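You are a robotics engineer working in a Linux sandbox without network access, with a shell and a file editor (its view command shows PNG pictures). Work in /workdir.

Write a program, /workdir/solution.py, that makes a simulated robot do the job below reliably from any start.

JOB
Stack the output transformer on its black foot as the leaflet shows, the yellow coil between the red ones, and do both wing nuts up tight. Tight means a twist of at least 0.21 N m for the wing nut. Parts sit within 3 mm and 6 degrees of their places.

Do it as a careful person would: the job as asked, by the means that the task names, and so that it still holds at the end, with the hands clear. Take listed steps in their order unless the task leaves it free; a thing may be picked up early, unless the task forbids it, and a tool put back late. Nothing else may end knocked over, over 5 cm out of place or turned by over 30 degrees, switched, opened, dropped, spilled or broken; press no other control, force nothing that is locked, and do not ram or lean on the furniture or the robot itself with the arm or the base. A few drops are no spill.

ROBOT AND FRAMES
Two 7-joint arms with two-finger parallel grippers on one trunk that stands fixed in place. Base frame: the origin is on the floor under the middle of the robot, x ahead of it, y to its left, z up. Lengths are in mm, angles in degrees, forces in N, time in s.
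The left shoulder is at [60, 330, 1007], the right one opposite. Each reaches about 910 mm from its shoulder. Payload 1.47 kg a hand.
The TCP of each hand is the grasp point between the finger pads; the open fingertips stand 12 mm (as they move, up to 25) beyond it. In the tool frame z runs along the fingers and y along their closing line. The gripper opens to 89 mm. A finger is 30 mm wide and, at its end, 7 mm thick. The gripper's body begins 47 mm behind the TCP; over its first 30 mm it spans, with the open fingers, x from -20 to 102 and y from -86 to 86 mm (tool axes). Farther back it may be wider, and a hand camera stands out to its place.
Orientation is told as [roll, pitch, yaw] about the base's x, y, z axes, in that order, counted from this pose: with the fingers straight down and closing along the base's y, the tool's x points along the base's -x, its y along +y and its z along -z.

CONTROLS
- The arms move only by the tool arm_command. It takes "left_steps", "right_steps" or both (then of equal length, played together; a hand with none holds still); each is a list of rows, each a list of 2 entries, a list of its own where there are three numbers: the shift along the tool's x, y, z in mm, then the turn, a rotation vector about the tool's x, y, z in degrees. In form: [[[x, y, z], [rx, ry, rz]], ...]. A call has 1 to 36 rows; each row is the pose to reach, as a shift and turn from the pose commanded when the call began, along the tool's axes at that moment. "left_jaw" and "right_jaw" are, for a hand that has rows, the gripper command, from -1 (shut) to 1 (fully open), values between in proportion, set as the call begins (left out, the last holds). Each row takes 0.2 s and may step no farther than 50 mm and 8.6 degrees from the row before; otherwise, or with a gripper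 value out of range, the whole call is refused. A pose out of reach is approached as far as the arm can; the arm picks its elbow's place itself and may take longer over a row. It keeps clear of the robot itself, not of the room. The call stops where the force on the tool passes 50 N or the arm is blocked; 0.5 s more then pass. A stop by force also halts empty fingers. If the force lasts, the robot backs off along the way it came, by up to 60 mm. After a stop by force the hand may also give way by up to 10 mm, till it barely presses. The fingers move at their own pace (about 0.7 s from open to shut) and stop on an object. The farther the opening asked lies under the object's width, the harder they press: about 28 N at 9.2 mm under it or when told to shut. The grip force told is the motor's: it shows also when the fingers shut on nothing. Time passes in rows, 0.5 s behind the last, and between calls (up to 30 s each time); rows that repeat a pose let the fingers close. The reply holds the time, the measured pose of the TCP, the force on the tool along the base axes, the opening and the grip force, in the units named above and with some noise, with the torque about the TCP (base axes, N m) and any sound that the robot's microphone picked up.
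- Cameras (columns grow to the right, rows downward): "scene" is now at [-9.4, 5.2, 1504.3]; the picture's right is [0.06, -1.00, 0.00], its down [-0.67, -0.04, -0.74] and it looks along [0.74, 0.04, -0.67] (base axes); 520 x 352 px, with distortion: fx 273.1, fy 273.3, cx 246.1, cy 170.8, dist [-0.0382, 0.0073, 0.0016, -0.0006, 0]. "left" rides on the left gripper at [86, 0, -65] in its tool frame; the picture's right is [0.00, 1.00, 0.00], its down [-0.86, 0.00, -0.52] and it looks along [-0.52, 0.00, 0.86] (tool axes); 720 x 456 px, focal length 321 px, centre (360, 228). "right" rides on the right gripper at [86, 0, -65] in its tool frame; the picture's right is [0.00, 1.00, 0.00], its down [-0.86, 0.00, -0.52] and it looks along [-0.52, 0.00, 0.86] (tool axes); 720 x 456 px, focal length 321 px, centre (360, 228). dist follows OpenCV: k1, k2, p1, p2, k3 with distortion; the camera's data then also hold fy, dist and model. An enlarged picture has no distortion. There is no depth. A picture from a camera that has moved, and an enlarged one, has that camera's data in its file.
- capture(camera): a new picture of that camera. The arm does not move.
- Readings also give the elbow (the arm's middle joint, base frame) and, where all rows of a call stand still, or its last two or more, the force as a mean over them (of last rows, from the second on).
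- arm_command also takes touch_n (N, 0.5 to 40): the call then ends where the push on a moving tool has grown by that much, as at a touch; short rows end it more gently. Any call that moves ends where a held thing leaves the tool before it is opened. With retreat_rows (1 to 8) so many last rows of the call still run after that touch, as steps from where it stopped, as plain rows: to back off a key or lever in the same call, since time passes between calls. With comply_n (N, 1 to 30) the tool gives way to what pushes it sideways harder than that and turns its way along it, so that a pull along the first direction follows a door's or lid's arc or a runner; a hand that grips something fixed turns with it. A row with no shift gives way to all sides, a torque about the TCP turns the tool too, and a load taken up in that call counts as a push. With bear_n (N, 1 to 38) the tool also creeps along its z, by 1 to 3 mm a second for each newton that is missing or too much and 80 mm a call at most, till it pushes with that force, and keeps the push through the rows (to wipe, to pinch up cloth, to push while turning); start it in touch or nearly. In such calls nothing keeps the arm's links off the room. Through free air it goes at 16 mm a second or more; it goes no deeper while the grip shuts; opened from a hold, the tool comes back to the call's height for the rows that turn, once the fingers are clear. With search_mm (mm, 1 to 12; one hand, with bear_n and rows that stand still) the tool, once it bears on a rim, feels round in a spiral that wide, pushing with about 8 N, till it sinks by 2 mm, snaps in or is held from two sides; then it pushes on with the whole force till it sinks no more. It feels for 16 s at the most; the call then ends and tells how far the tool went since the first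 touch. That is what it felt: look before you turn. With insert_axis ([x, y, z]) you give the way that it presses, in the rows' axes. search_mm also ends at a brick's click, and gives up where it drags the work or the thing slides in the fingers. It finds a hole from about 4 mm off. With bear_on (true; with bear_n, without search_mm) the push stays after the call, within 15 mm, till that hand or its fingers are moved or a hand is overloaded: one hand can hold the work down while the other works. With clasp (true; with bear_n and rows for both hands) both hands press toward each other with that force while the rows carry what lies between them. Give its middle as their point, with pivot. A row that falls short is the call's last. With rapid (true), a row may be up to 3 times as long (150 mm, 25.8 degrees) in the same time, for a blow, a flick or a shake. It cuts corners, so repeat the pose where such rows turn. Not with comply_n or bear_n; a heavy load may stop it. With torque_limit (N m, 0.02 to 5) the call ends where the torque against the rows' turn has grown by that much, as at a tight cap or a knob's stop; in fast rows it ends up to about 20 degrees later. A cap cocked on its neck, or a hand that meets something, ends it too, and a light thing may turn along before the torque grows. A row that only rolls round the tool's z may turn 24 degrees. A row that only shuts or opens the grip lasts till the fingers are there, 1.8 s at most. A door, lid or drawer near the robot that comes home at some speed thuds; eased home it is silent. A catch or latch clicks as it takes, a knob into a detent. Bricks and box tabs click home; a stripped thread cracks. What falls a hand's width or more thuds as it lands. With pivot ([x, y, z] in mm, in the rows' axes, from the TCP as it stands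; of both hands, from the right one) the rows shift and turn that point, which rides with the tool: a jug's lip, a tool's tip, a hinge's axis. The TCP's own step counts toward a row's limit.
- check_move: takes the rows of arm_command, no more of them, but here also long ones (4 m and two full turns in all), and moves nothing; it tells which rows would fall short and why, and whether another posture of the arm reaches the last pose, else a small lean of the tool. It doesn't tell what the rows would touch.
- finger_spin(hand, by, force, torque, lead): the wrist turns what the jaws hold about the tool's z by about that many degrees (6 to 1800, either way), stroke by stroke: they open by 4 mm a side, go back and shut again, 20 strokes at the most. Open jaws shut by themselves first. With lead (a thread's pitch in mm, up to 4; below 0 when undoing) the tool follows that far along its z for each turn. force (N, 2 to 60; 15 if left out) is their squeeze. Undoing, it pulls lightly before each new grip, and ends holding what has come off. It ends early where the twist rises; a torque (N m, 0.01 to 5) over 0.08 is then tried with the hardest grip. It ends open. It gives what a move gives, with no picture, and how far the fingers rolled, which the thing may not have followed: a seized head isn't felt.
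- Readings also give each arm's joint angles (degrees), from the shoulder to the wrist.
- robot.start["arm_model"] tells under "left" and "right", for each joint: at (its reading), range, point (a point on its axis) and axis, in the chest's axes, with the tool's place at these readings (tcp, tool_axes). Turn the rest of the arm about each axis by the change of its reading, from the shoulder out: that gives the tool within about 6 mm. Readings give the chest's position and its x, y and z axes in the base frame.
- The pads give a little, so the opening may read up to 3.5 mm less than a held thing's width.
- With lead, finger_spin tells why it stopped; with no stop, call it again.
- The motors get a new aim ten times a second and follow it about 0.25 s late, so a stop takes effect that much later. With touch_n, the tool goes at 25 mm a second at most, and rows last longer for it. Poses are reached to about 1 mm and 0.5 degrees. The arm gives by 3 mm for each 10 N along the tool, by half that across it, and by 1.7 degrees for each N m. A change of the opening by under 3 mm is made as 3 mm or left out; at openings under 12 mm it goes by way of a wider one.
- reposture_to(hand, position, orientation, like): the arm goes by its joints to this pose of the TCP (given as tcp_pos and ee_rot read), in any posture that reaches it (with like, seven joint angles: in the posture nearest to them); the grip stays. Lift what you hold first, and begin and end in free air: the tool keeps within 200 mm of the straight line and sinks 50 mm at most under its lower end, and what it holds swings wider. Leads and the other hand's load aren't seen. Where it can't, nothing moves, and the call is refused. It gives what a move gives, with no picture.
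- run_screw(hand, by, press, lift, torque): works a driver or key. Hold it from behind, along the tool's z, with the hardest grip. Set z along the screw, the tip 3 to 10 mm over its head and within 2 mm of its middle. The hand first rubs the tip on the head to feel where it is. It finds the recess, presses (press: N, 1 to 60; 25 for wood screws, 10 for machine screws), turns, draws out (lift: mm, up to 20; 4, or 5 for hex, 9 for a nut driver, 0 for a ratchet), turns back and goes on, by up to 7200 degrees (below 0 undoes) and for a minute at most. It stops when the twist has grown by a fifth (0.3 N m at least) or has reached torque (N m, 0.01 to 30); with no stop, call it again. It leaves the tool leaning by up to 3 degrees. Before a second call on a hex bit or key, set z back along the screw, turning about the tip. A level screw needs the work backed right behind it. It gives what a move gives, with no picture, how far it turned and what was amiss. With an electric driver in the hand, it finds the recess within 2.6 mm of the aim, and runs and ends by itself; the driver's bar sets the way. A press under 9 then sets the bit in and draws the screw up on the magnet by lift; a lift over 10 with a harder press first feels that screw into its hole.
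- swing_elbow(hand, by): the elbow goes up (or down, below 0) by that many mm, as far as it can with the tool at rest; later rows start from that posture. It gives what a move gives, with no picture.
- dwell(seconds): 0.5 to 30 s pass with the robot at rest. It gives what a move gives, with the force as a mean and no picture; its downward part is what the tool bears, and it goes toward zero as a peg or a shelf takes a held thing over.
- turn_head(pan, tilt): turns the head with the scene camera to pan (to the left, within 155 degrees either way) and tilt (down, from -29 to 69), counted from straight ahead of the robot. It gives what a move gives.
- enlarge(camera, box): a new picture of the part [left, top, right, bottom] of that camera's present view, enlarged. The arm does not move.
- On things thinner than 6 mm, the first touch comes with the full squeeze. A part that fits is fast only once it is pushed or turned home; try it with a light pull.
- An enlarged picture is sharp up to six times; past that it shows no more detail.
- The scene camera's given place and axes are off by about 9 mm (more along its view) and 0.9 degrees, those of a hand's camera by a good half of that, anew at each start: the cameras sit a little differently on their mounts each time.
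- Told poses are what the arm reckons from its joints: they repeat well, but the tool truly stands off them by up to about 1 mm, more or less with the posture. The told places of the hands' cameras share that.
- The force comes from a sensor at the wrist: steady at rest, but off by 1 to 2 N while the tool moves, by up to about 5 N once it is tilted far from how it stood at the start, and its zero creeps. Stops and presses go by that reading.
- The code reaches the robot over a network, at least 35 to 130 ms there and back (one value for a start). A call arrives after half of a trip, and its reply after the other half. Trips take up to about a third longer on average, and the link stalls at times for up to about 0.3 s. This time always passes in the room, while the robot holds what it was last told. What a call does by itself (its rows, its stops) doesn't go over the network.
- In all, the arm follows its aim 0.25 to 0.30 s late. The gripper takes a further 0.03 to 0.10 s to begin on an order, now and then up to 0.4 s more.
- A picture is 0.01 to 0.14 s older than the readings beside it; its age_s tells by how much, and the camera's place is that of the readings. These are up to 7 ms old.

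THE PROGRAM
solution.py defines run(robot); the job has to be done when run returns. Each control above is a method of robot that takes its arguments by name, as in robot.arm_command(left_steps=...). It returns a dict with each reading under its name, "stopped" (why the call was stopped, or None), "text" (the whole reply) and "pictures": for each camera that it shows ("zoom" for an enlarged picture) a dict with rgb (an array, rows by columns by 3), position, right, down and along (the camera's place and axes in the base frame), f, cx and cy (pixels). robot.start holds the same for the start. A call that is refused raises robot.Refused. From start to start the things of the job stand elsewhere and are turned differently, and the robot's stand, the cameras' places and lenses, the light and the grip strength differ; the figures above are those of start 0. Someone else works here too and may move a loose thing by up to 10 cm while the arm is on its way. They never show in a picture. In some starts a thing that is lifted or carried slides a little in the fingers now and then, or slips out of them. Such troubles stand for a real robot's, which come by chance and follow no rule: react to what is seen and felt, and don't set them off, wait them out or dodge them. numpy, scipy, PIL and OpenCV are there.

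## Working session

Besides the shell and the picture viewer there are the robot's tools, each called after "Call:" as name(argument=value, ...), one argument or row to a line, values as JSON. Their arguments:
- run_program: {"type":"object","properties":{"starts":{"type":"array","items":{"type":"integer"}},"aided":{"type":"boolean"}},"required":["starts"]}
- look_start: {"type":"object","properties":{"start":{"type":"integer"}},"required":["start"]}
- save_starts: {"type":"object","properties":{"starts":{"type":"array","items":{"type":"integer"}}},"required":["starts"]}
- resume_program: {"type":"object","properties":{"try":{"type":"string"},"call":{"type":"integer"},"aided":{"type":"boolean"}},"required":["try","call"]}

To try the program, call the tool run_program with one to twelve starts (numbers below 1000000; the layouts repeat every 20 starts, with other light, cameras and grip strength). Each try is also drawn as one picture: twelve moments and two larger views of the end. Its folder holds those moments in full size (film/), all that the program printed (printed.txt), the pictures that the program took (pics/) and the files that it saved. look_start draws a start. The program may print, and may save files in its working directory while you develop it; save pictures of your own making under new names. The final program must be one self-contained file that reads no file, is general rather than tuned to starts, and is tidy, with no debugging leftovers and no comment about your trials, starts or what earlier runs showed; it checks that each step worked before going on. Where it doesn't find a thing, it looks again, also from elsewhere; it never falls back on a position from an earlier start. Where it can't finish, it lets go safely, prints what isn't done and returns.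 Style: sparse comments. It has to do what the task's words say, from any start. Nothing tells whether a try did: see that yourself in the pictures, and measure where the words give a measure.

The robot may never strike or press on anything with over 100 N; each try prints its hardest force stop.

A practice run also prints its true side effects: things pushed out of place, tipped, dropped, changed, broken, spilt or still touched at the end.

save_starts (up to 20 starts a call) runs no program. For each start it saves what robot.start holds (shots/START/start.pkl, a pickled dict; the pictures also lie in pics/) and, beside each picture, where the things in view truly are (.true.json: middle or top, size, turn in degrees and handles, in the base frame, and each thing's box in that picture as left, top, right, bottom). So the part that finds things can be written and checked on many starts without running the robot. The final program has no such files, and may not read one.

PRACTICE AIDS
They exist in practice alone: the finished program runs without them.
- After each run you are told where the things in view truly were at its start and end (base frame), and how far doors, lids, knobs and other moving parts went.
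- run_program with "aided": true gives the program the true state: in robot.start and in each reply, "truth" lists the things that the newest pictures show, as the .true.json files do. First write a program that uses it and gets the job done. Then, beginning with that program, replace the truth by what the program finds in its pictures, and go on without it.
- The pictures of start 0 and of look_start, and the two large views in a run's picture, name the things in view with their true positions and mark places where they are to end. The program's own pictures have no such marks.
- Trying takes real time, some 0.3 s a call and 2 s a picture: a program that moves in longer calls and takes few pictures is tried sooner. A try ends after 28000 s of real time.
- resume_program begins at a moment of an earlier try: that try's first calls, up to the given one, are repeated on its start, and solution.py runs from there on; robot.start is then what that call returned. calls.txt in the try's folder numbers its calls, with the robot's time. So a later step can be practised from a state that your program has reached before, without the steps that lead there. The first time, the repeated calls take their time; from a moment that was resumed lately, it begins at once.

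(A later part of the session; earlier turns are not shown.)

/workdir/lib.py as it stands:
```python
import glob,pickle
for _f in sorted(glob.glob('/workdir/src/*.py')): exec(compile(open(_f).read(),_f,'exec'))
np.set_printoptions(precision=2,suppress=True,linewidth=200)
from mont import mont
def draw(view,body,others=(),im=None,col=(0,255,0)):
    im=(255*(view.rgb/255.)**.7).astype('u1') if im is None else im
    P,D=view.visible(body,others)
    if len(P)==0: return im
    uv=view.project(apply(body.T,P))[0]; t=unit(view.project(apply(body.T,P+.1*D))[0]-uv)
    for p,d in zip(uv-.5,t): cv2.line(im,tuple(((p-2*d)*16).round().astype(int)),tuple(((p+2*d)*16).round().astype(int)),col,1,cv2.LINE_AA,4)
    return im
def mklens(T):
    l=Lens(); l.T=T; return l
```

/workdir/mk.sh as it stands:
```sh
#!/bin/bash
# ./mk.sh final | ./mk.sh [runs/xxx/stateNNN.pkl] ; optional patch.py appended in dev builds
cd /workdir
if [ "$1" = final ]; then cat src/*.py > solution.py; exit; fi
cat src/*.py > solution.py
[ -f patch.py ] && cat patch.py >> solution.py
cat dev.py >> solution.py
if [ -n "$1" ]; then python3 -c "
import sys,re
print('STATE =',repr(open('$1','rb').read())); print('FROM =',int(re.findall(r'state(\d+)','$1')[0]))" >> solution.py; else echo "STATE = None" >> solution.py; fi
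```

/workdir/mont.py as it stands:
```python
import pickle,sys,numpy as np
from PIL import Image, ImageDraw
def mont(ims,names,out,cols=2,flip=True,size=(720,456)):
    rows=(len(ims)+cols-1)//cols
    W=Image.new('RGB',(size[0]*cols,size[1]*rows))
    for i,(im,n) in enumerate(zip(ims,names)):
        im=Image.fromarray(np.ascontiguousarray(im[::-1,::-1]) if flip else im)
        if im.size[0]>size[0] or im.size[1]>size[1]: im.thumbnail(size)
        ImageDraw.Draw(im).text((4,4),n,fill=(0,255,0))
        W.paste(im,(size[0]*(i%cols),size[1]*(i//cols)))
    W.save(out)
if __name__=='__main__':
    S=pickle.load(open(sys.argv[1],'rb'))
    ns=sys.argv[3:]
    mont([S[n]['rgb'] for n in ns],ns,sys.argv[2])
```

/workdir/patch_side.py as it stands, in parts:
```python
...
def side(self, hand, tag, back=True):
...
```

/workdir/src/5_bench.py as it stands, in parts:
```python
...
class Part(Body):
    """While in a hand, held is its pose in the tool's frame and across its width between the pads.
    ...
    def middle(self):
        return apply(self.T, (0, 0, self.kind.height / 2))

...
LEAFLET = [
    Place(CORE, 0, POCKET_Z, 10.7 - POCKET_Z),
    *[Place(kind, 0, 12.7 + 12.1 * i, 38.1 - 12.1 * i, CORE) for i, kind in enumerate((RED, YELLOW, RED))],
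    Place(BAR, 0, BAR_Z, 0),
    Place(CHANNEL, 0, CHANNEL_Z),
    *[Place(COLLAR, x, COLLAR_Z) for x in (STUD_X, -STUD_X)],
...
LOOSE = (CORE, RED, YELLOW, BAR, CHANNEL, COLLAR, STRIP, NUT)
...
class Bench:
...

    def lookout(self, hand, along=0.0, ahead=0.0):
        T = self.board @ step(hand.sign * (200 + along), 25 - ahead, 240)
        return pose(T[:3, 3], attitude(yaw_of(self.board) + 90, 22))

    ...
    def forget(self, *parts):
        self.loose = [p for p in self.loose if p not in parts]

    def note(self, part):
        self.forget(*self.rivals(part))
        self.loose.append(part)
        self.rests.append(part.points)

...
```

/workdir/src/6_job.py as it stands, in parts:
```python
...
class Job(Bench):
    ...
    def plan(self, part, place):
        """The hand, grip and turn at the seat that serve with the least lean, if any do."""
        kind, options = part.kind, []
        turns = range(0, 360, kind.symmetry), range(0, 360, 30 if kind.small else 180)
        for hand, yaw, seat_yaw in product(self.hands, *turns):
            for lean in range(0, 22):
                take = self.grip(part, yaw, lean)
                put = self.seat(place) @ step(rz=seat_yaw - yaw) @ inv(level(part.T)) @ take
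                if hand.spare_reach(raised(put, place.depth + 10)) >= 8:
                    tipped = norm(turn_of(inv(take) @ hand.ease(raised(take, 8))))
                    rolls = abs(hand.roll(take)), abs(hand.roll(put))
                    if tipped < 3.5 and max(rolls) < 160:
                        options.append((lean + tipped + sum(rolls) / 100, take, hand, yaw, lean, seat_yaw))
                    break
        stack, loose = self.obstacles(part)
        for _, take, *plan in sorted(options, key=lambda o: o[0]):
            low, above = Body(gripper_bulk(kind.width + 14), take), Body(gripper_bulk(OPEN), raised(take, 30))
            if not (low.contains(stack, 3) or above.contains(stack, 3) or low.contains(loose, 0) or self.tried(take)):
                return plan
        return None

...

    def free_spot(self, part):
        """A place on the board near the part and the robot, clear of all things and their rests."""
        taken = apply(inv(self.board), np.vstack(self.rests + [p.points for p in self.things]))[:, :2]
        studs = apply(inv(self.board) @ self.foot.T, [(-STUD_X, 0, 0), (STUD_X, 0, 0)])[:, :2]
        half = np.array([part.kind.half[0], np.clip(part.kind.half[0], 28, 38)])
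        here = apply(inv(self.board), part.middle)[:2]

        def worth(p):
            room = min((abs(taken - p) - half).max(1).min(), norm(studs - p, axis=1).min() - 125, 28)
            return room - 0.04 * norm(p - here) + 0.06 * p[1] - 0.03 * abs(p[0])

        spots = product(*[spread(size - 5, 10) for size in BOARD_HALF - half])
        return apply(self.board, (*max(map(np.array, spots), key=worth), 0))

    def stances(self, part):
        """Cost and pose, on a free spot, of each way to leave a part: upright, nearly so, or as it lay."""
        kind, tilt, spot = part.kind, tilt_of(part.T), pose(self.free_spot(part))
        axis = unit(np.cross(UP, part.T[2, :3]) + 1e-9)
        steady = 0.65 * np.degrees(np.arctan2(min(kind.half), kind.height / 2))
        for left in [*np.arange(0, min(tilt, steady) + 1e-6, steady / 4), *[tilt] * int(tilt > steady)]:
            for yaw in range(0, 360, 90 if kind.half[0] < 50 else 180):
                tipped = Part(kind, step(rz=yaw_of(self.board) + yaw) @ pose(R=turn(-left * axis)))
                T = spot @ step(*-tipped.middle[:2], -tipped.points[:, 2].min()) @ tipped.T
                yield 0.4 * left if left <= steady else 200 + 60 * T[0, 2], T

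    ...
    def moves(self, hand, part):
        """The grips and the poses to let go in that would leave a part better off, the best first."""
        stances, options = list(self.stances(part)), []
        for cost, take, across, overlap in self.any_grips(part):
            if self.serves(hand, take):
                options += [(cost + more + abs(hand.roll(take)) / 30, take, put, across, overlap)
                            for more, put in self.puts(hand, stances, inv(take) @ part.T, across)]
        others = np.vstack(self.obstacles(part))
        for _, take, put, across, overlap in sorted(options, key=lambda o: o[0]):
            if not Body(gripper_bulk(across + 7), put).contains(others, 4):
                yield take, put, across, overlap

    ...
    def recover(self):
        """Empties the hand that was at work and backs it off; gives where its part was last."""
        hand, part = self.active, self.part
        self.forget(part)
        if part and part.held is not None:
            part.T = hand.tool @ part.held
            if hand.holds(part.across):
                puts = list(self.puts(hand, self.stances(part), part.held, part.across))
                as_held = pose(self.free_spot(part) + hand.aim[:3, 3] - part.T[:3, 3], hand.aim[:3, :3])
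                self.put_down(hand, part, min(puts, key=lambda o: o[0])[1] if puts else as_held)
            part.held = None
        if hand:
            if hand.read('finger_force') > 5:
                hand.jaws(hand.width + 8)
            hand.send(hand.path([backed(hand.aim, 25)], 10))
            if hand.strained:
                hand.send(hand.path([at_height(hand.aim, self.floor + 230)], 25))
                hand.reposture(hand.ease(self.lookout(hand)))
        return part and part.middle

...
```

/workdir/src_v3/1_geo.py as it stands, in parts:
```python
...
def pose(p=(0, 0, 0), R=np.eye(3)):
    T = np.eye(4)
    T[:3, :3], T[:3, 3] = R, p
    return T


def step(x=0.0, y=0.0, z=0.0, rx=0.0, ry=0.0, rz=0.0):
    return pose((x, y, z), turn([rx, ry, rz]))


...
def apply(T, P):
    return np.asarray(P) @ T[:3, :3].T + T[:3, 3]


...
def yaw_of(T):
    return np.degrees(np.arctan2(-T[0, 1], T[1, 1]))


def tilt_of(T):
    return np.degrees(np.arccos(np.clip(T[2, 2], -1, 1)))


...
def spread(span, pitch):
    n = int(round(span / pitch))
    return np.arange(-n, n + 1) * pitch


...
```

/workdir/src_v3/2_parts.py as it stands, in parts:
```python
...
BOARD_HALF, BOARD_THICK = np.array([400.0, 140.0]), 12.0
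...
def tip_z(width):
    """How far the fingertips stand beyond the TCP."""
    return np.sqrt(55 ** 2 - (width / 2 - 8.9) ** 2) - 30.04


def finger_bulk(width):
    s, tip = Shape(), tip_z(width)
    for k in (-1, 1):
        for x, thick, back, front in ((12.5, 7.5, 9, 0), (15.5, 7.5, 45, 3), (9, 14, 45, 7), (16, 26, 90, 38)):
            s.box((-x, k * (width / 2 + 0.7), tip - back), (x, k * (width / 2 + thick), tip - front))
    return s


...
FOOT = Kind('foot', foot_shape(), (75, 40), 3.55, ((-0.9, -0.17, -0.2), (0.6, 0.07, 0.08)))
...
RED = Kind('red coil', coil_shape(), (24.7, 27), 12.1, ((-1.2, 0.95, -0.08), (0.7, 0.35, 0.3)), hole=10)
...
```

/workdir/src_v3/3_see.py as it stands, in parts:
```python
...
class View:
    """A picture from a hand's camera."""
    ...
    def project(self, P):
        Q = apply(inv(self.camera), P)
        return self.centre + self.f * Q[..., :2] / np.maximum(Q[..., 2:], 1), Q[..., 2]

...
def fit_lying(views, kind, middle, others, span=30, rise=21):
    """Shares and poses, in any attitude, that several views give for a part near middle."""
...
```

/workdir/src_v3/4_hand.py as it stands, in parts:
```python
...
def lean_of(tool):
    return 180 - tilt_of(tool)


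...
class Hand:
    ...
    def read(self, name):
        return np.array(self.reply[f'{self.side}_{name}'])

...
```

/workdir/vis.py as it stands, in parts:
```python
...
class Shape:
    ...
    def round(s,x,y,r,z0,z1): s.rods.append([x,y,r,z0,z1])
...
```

View /workdir/pics/m.png

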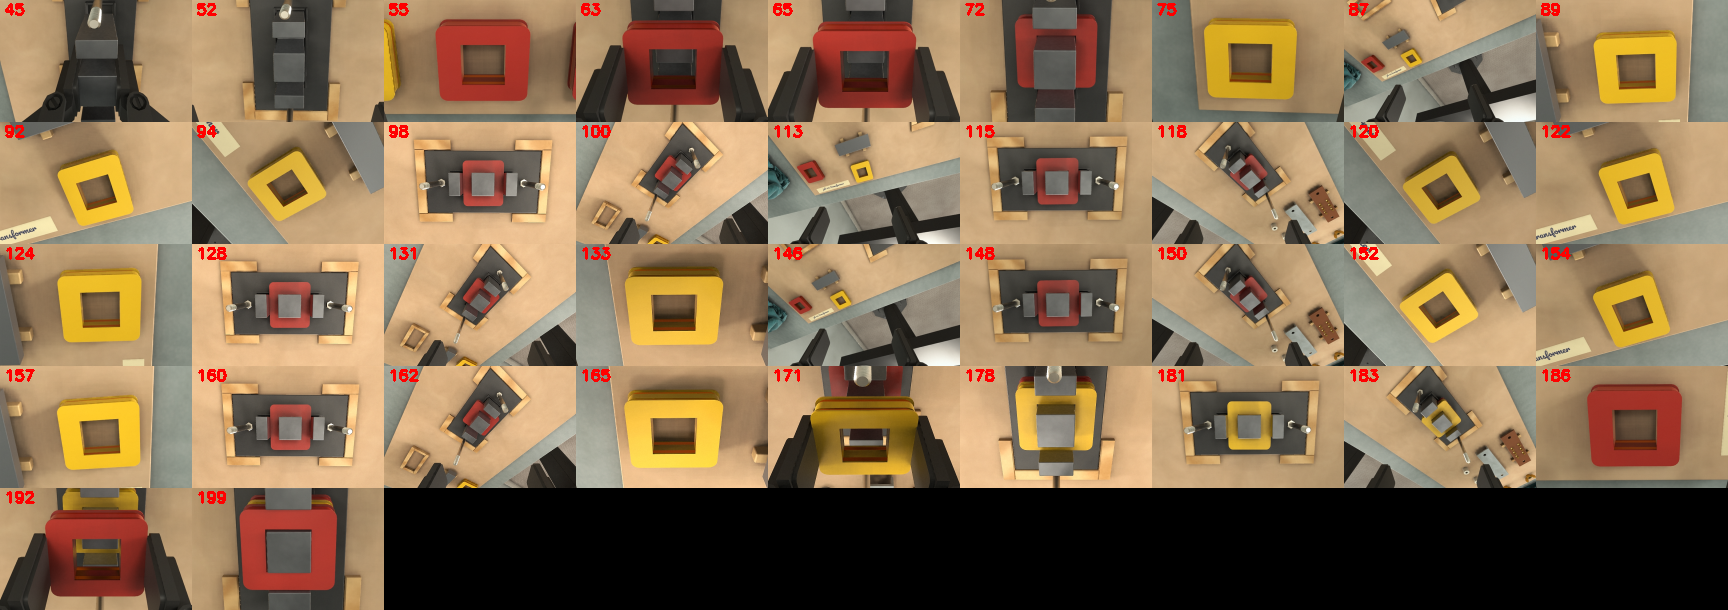

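```bash
cd /workdir && awk '$1>=75 && $1<=108' runs/047_start70/log.txt | cut -c1-330
```

```text
75 138s      lying yellow coil [585. 167. 762.] 0.97[583.6 170.6 756.0 y90.0 t0.4] 0.44[568.7 172.0 741.3 y179.7 t90.0] [71, 73, 75]
75 138s   NOTE I(0.97,0)
75 138s   plan ('right', [180, 0, 180])
76 143s    > l 6 {'left_jaw': 1.0} [566.4, 270.6, 986.9] [0.0, 0.3, -149.4] F [-0.3, -0.8, 0.0] Tz 0.0 w 88.7 
77 146s    > r 9 {'right_jaw': 1.0} [635.4, -49.5, 970.3] [-0.1, 15.2, -180.0] F [0.1, 1.2, 0.3] Tz -0.05 w 88.4 
79 148s    > r 8 {'right_jaw': 1.0} [675.7, -50.1, 909.1] [-0.1, 0.0, 130.2] F [-0.1, 0.2, -0.1] Tz 0.0 w 88.4 
80 148s      fit foot [695.3 -51.4 757.1 y90.0 t0.0] 0.79 z078
80 148s      fit foot [695.3 -51.4 757.1 y90.0 t0.0] 0.74 z078
81 153s    > r 23 {'right_jaw': 1.0} [578.1, 173.8, 848.0] [0.6, 2.5, -90.6] F [-2.3, 2.7, -1.5] Tz -0.01 w 88.4 
81 153s TROUBLE in take the right arm fell short
82 154s    > r 3  [580.2, 171.6, 873.2] [3.2, 2.0, -89.5] F [-3.5, -0.3, -5.0] Tz 0.19 w 88.4 
83 157s    > r 5  [572.6, 165.5, 948.4] [4.5, 2.3, -89.9] F [-2.1, -0.9, -1.9] Tz 0.25 w 88.4 stops so far: 1 stopped in row 5 (right hand): the arm was blocked (hand on the other arm); the commanded pose is now the measured one
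84 159s    > r 0  [662.6, -250.8, 997.5] [-0.2, 22.0, -179.9] F [-0.2, 1.2, 0.8] Tz -0.07 w 88.4 stops so far: 1
85 160s    > r 5 {'right_jaw': 1.0} [567.6, -369.7, 986.9] [0.0, 0.1, 171.8] F [0.3, 0.4, -0.1] Tz 0.0 w 88.4 stops so far: 1
86 162s    > l 7 {'left_jaw': 1.0} [588.0, 168.9, 930.3] [0.9, 1.4, 162.7] F [-0.4, -0.6, -0.3] Tz 0.01 w 88.7 stops so far: 1
86 162s TROUBLE in find the left arm fell short
87 164s    > l 3  [588.3, 169.3, 954.9] [1.0, 1.4, 162.8] F [0.0, -0.5, -0.1] Tz 0.0 w 88.7 stops so far: 1
88 165s    > l 2  [588.2, 169.3, 987.5] [1.0, 1.5, 162.8] F [-0.1, -0.4, -0.5] Tz 0.01 w 88.7 stops so far: 1
89 166s    > l 0  [661.3, 149.3, 997.1] [0.1, 22.1, -179.7] F [-0.6, -0.5, -0.2] Tz 0.03 w 88.7 stops so far: 1
90 168s    > l 5 {'left_jaw': 1.0} [584.5, 172.0, 914.1] [0.1, -0.2, 163.1] F [-0.1, -0.9, -0.3] Tz 0.01 w 88.7 stops so far: 1
92 170s    > l 7 {'left_jaw': 1.0} [635.6, -49.6, 968.9] [-0.4, 15.1, 179.7] F [-0.7, -0.5, -0.7] Tz 0.02 w 88.7 stops so far: 1
94 172s    > l 9 {'left_jaw': 1.0} [674.4, -49.4, 909.0] [4.9, 0.8, -130.2] F [-0.3, -0.1, -0.4] Tz 0.01 w 88.7 stops so far: 1
95 172s      fit foot [695.6 -50.1 755.6 y90.1 t0.0] 0.75 z093
95 172s      fit foot [695.6 -50.1 755.6 y90.1 t0.0] 0.68 z093
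96 175s    > l 8 {'left_jaw': 1.0} [585.3, 172.4, 894.3] [-0.1, 0.1, -121.9] F [-0.3, -0.5, -0.4] Tz 0.0 w 88.7 stops so far: 1
98 178s    > l 13 {'left_jaw': 1.0} [585.8, 172.4, 893.9] [0.0, -0.3, 163.2] F [-0.4, -0.3, 0.0] Tz 0.01 w 88.7 stops so far: 1
100 182s    > l 13 {'left_jaw': 1.0} [585.3, 172.6, 894.4] [0.1, 0.0, 88.2] F [-0.3, -0.4, 0.0] Tz 0.01 w 88.7 stops so far: 1
101 182s      lying yellow coil [585. 171. 763.] 0.75[583.7 170.3 756.3 y-90.1 t0.2] 0.39[584.2 170.7 756.1 y179.1 t3.1] [97, 99, 101]
101 182s   NOTE I(0.75,0)
101 182s   plan ('right', [0, 0, 180])
102 187s    > l 8 {'left_jaw': 1.0} [567.8, 270.5, 986.0] [-0.1, 0.2, 135.5] F [-0.2, -0.3, -0.6] Tz 0.0 w 88.7 stops so far: 1
103 190s    > r 9 {'right_jaw': 1.0} [635.9, -48.6, 969.8] [0.1, 15.0, -179.9] F [0.0, 1.0, 0.3] Tz -0.04 w 88.4 stops so far: 1
105 192s    > r 8 {'right_jaw': 1.0} [676.0, -50.0, 909.7] [-0.1, 0.0, 130.1] F [-0.4, 0.2, -0.3] Tz 0.0 w 88.4 stops so far: 1
106 192s      fit foot [695.4 -51.3 756.9 y89.9 t0.0] 0.80 z104
106 192s      fit foot [695.4 -51.3 756.9 y89.9 t0.0] 0.74 z104
107 197s    > r 23 {'right_jaw': 1.0} [583.9, 169.4, 817.5] [1.2, 1.3, -90.1] F [-0.2, 0.3, -0.2] Tz 0.0 w 88.4 stops so far: 1
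108 197s      fit yellow coil [584.0 169.5 757.5 y-90.3 t0.0] 1.00 z108
108 197s   pinch [584.0 169.5 780.7 y-90.3 t0.0] [54.  14.  10.8]
```

```bash
cd /workdir && ls runs/047_start70/*.pkl | tr '\n' ' '; cat > t9.py <<'E'
from lib import *
import io,sys
SINGLE = {'K' + k.name: k for k in LOOSE + (FOOT,)}; SINGLE.update({'P%d' % i: p for i, p in enumerate(LEAFLET)}); SINGLE.update({'S' + k.name: k.shape for k in LOOSE + (FOOT,)})
SINGLE.update(dict(Lens=Lens, Part=Part, Body=Body, View=View, Hand=Hand, Shape=Shape, robot=None))
class Un(pickle.Unpickler):
    def persistent_load(s, k): return SINGLE[k]
def load(f):
    j=Job.__new__(Job); j.__dict__.update(Un(open(f,'rb')).load()); j.failed_grips=[]; return j
if __name__=='__main__':
  for run in sys.argv[1:]:
    fs=sorted(glob.glob(run+'/state*.pkl'))[:11]
    out=[]
    for f,place in zip(fs,LEAFLET):
        j=load(f); j.loose=[]; both=j.hands
        res=''
        for h,y in ((both[0],170),(both[1],-260)):
            j.hands=[h]
            p=Part(place.kind,step(600,y,j.floor,rz=90))
            pl=j.plan(p,place); res+=h.side[0]+(str(pl[2]) if pl else '--')
        out.append(place.kind.name[:4]+':'+res)
    print(run[-7:],both[0].shoulder.round(),' '.join(out))
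E
python3 t9.py runs/047_start70 runs/039_start5[1-8]
```

```text
runs/047_start70/fits.pkl runs/047_start70/state022.pkl runs/047_start70/state041.pkl runs/047_start70/state057.pkl runs/047_start70/state148.pkl runs/047_start70/state167.pkl runs/047_start70/state181.pkl runs/047_start70/state200.pkl runs/047_start70/state214.pkl runs/047_start70/state228.pkl runs/047_start70/state243.pkl runs/047_start70/state275.pkl runs/047_start70/state307.pkl start70 [  60.  330. 1007.] core:l13r0 red :l13r0 yell:l13r0 red :l14r0 bar:l13r0 chan:l17r0 coll:l3r4 coll:l15r0 stri:l17r0 wing:l3r4 wing:l15r0
start51 [  60.  330. 1007.] core:l13r0 red :l14r0 yell:l13r0 red :l14r0 bar:l14r0 chan:l17r0 coll:l3r4 coll:l15r0 stri:l17r0 wing:l3r4 wing:l15r0
start52 [  60.  330. 1007.] core:l14r0 red :l14r0 yell:l14r0 red :l14r0 bar:l13r0 chan:l17r0 coll:l3r4 coll:l15r0 stri:l17r0 wing:l3r4 wing:l15r0
start53 [  60.  330. 1007.] core:l13r0 red :l14r0 yell:l14r0 red :l14r0 bar:l14r0 chan:l18r0 coll:l3r4 coll:l15r0 stri:l17r0 wing:l3r4 wing:l15r0
start54 [  60.  330. 1007.] core:l14r0 red :l14r0 yell:l15r0 red :l14r0 bar:l14r0 chan:l17r0 coll:l3r4 coll:l15r0 stri:l17r0 wing:l3r4 wing:l15r0
start55 [  60.  330. 1007.] core:l14r0 red :l14r0 yell:l14r0 red :l14r0 bar:l14r0 chan:l17r0 coll:l3r4 coll:l15r0 stri:l17r0 wing:l3r4 wing:l15r0
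start56 [  60.  330. 1007.] core:l14r0 red :l13r0 yell:l13r0 red :l13r0 bar:l14r0 chan:l17r0 coll:l3r4 coll:l15r0 stri:l17r0 wing:l3r4 wing:l14r0
start57 [  60.  330. 1007.] core:l12r0 red :l14r0 yell:l13r0 red :l13r0 bar:l14r0 chan:l17r0 coll:l3r4 coll:l15r0 stri:l17r0 wing:l3r4 wing:l15r0
start58 [  60.  330. 1007.] core:l12r0 red :l14r0 yell:l14r0 red :l14r0 bar:l13r0 chan:l17r0 coll:l3r4 coll:l15r0 stri:l16r0 wing:l3r4 wing:l15r0
```

```bash
cd /workdir && python3 - <<'E'
p='src/5_bench.py'; s=open(p).read()
old='''    def lookout(self, hand, along=0.0, ahead=0.0):
'''
new='''    def own_side(self, hand, point):
        """Any farther beyond the board's middle, a hand could meet the other one where that is parked."""
        return hand.sign * apply(inv(self.board), point)[0] > -100

    def lookout(self, hand, along=0.0, ahead=0.0):
'''
assert old in s; open(p,'w').write(s.replace(old,new))
p='src/6_job.py'; s=open(p).read()
def rep(old,new):
    global s
    assert s.count(old)==1,(old,s.count(old)); s=s.replace(old,new)
rep('''        turns = range(0, 360, kind.symmetry), range(0, 360, 30 if kind.small else 180)
        for hand, yaw, seat_yaw in product(self.hands, *turns):
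''','''        hands = [hand for hand in self.hands if self.own_side(hand, part.middle)]
        turns = range(0, 360, kind.symmetry), range(0, 360, 30 if kind.small else 180)
        for hand, yaw, seat_yaw in product(hands, *turns):
''')
rep('''    def free_spot(self, part):''','''    def free_spot(self, hand, part):''')
rep('''        spots = product(*[spread(size - 5, 10) for size in BOARD_HALF - half])
        return apply(self.board, (*max(map(np.array, spots), key=worth), 0))
''','''        spots = product(*[spread(size - 5, 10) for size in BOARD_HALF - half])
        spots = [np.array(p) for p in spots if self.own_side(hand, apply(self.board, (*p, 0)))]
        return apply(self.board, (*max(spots, key=worth), 0))
''')
rep('''    def stances(self, part):''','''    def stances(self, hand, part):''')
rep('''pose(self.free_spot(part))
''','''pose(self.free_spot(hand, part))
''')
rep('''list(self.stances(part)), []''','''list(self.stances(hand, part)), []''')
rep('''self.stances(part), part.held''','''self.stances(hand, part), part.held''')
rep('''pose(self.free_spot(part) + hand.aim''','''pose(self.free_spot(hand, part) + hand.aim''')
open(p,'w').write(s)
E
grep -n "free_spot\|stances(" src/*.py; awk '{ if (length($0)>120) print FILENAME": "FNR }' src/*.py; cat patch_drop.py
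```

```text
src/6_job.py:132:    def free_spot(self, hand, part):
src/6_job.py:147:    def stances(self, hand, part):
src/6_job.py:149:        kind, tilt, spot = part.kind, tilt_of(part.T), pose(self.free_spot(hand, part))
src/6_job.py:189:        stances, options = list(self.stances(hand, part)), []
src/6_job.py:311:                puts = list(self.puts(hand, self.stances(hand, part), part.held, part.across))
src/6_job.py:312:                as_held = pose(self.free_spot(hand, part) + hand.aim[:3, 3] - part.T[:3, 3], hand.aim[:3, :3])


# ---- DEV PATCH: lets parts go on purpose, to practise the recovery
SEED, PROB, LATE, TILT = 3, 0.7, 0.0, 0.6
SKIP_UP = True
_carry = Job.carry
def carry(self, hand, part, hover):
    if not hasattr(self, 'rng'):
        self.rng, self.dropped = np.random.default_rng(SEED + int(abs(self.robot.start['left_tcp_pos'][0]) * 10)), set()
    n = len(self.stack)
    if n in self.dropped or self.rng.random() > PROB:
        self.dropped.add(n)
        return _carry(self, hand, part, hover)
    self.dropped.add(n)
    go = hand.go
    def short(*goals, **k):
        if k.get('pace') not in (20, 32): return go(*goals, **k)
        rows = hand.path(goals, k['pace'])
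        i = int(self.rng.uniform(max(3, LATE * len(rows)), len(rows) - 2))
        log('  NOTE DROP%d/%d' % (i, len(rows)))
        if self.rng.random() < TILT and rows[i][2, 3] < self.floor + 110:
            hand.send(rows[:i]); T = hand.aim; tip = pose(apply(T, (0, 0, 15)))
            go(raised(tip @ pose(R=T[:3, :3] @ turn([self.rng.choice([-30, 30]), self.rng.uniform(-10, 10), 0]) @ T[:3, :3].T) @ inv(tip) @ T, 15))
            hand.jaws(OPEN); go(raised(T, 30))
        else:
            hand.send(rows[:i]) or hand.send(rows[i:i + 2], OPEN)
        hand.jaws(0)
        raise Trouble('dropped on purpose')
    hand.go = short
    try: _carry(self, hand, part, hover)
    finally: del hand.go
Job.carry = carry

if SKIP_UP: Job.do_up = lambda self: None
```

```bash
cd /workdir && cat > t10.py <<'E'
from t9 import *
import json
j=load('runs/047_start70/state041.pkl'); h=j.hands[0]
views=[]
for n in (70,72,75):
    d=json.load(open('runs/040_start70/pics/%03d_zoom.json'%n)); d['rgb']=cv2.imread('runs/040_start70/pics/%03d_zoom.png'%n)[...,::-1].copy()
    views.append(View(d,h.lens,89))
reds=[p for p in j.loose if p.kind is RED]; print([p.middle for p in reds])
j.forget(max(reds,key=lambda p:p.middle[0]))
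lower=min(reds,key=lambda p:p.middle[0])
q,T=fit_lying(views,RED,np.array([650,308,765.]),j.stack)[0]
part=Part(RED,T,q+1,True); print(q,part.middle,tilt_of(T)); j.note(part); print('lower kept',lower in j.loose)
ims=[]
for k,(take,put,across,overlap) in zip(range(4),j.moves(h,part)):
    Q=apply(inv(take),lower.points); ins=(abs(Q[:,0])<15.5)&(Q[:,2]<tip_z(across))
    print(take[:3,3],yaw_of(take),lean_of(take),across,overlap,'lower pts between pads',ins.sum(),abs(Q[ins,1]).max(initial=0),'put',put[:3,3])
    if k==0:
        for v in views:
            im=draw(v,part); im=draw(v,lower,[part],im,(0,0,255))
            s=finger_bulk(across)
            for lo,hi in s.boxes[0:1]+s.boxes[4:5]:
                uv=v.project(apply(take,list(product(*zip(lo,hi)))))[0]; cv2.polylines(im,[cv2.convexHull(uv.astype('i4'))],1,(255,255,0),2)
            ims.append(cv2.resize(im,(540,342)))
cv2.imwrite('pics/m.png',np.hstack(ims)[...,::-1])
E
python3 t10.py
```

```text
[array([624.59, 304.59, 761.52]), array([706.33, 304.82, 761.71])]
0.8133802816901409 [658.41 310.07 771.09] 21.58943691314916
lower kept True
[663.49 310.16 790.05] -179.899651593215 15.001849969836826 49.440000000000055 10.445354191473179 lower pts between pads 0 0.0 put [574.53 219.4  781.35]
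[661.81 310.16 790.42] -179.899651593215 10.00281102093021 49.440000000000055 11.443445099076634 lower pts between pads 0 0.0 put [572.84 219.4  781.08]
[660.11 310.16 790.65] -179.899651593215 5.005662995765988 49.440000000000055 12.377276291184707 lower pts between pads 0 0.0 put [575.35 219.45 787.12]
[658.4  310.15 790.72] -179.899651593215 0.23834072708655185 49.440000000000055 13.239740748562248 lower pts between pads 0 0.0 put [573.65 219.44 786.92]
```

View /workdir/pics/m.png

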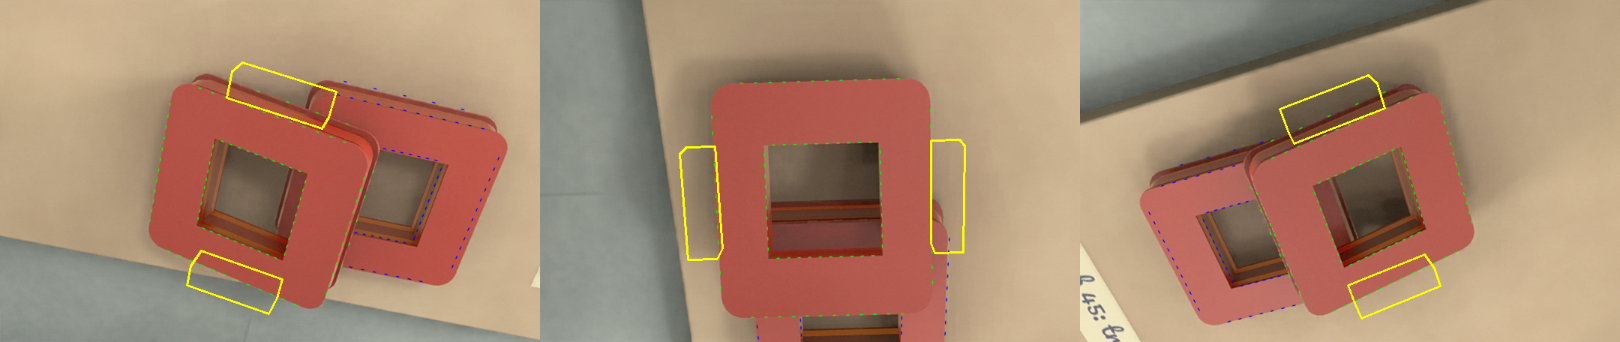

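```bash
cd /workdir && ./mk.sh final && cp solution.py final_v4.txt && python3 -m pyflakes solution.py 2>&1 | head; python3 -c "import solution" && wc -l solution.py && tail -12 solution.py
```

```text
python3.13: No module named pyflakes
1696 solution.py
        except self.mishaps as trouble:
            print('The hand could not be taken clear:', trouble)


def run(robot):
    job = Job(robot)
    try:
        job.work()
    except (Stuck, *job.mishaps) as trouble:
        left = [place.kind.name for place in LEAFLET[max(len(job.stack) - 1, 0):]]
        print(f'Stopped: {trouble}. Not done:', ', '.join(left + ['tightening the wing nuts']))
        job.withdraw()
```

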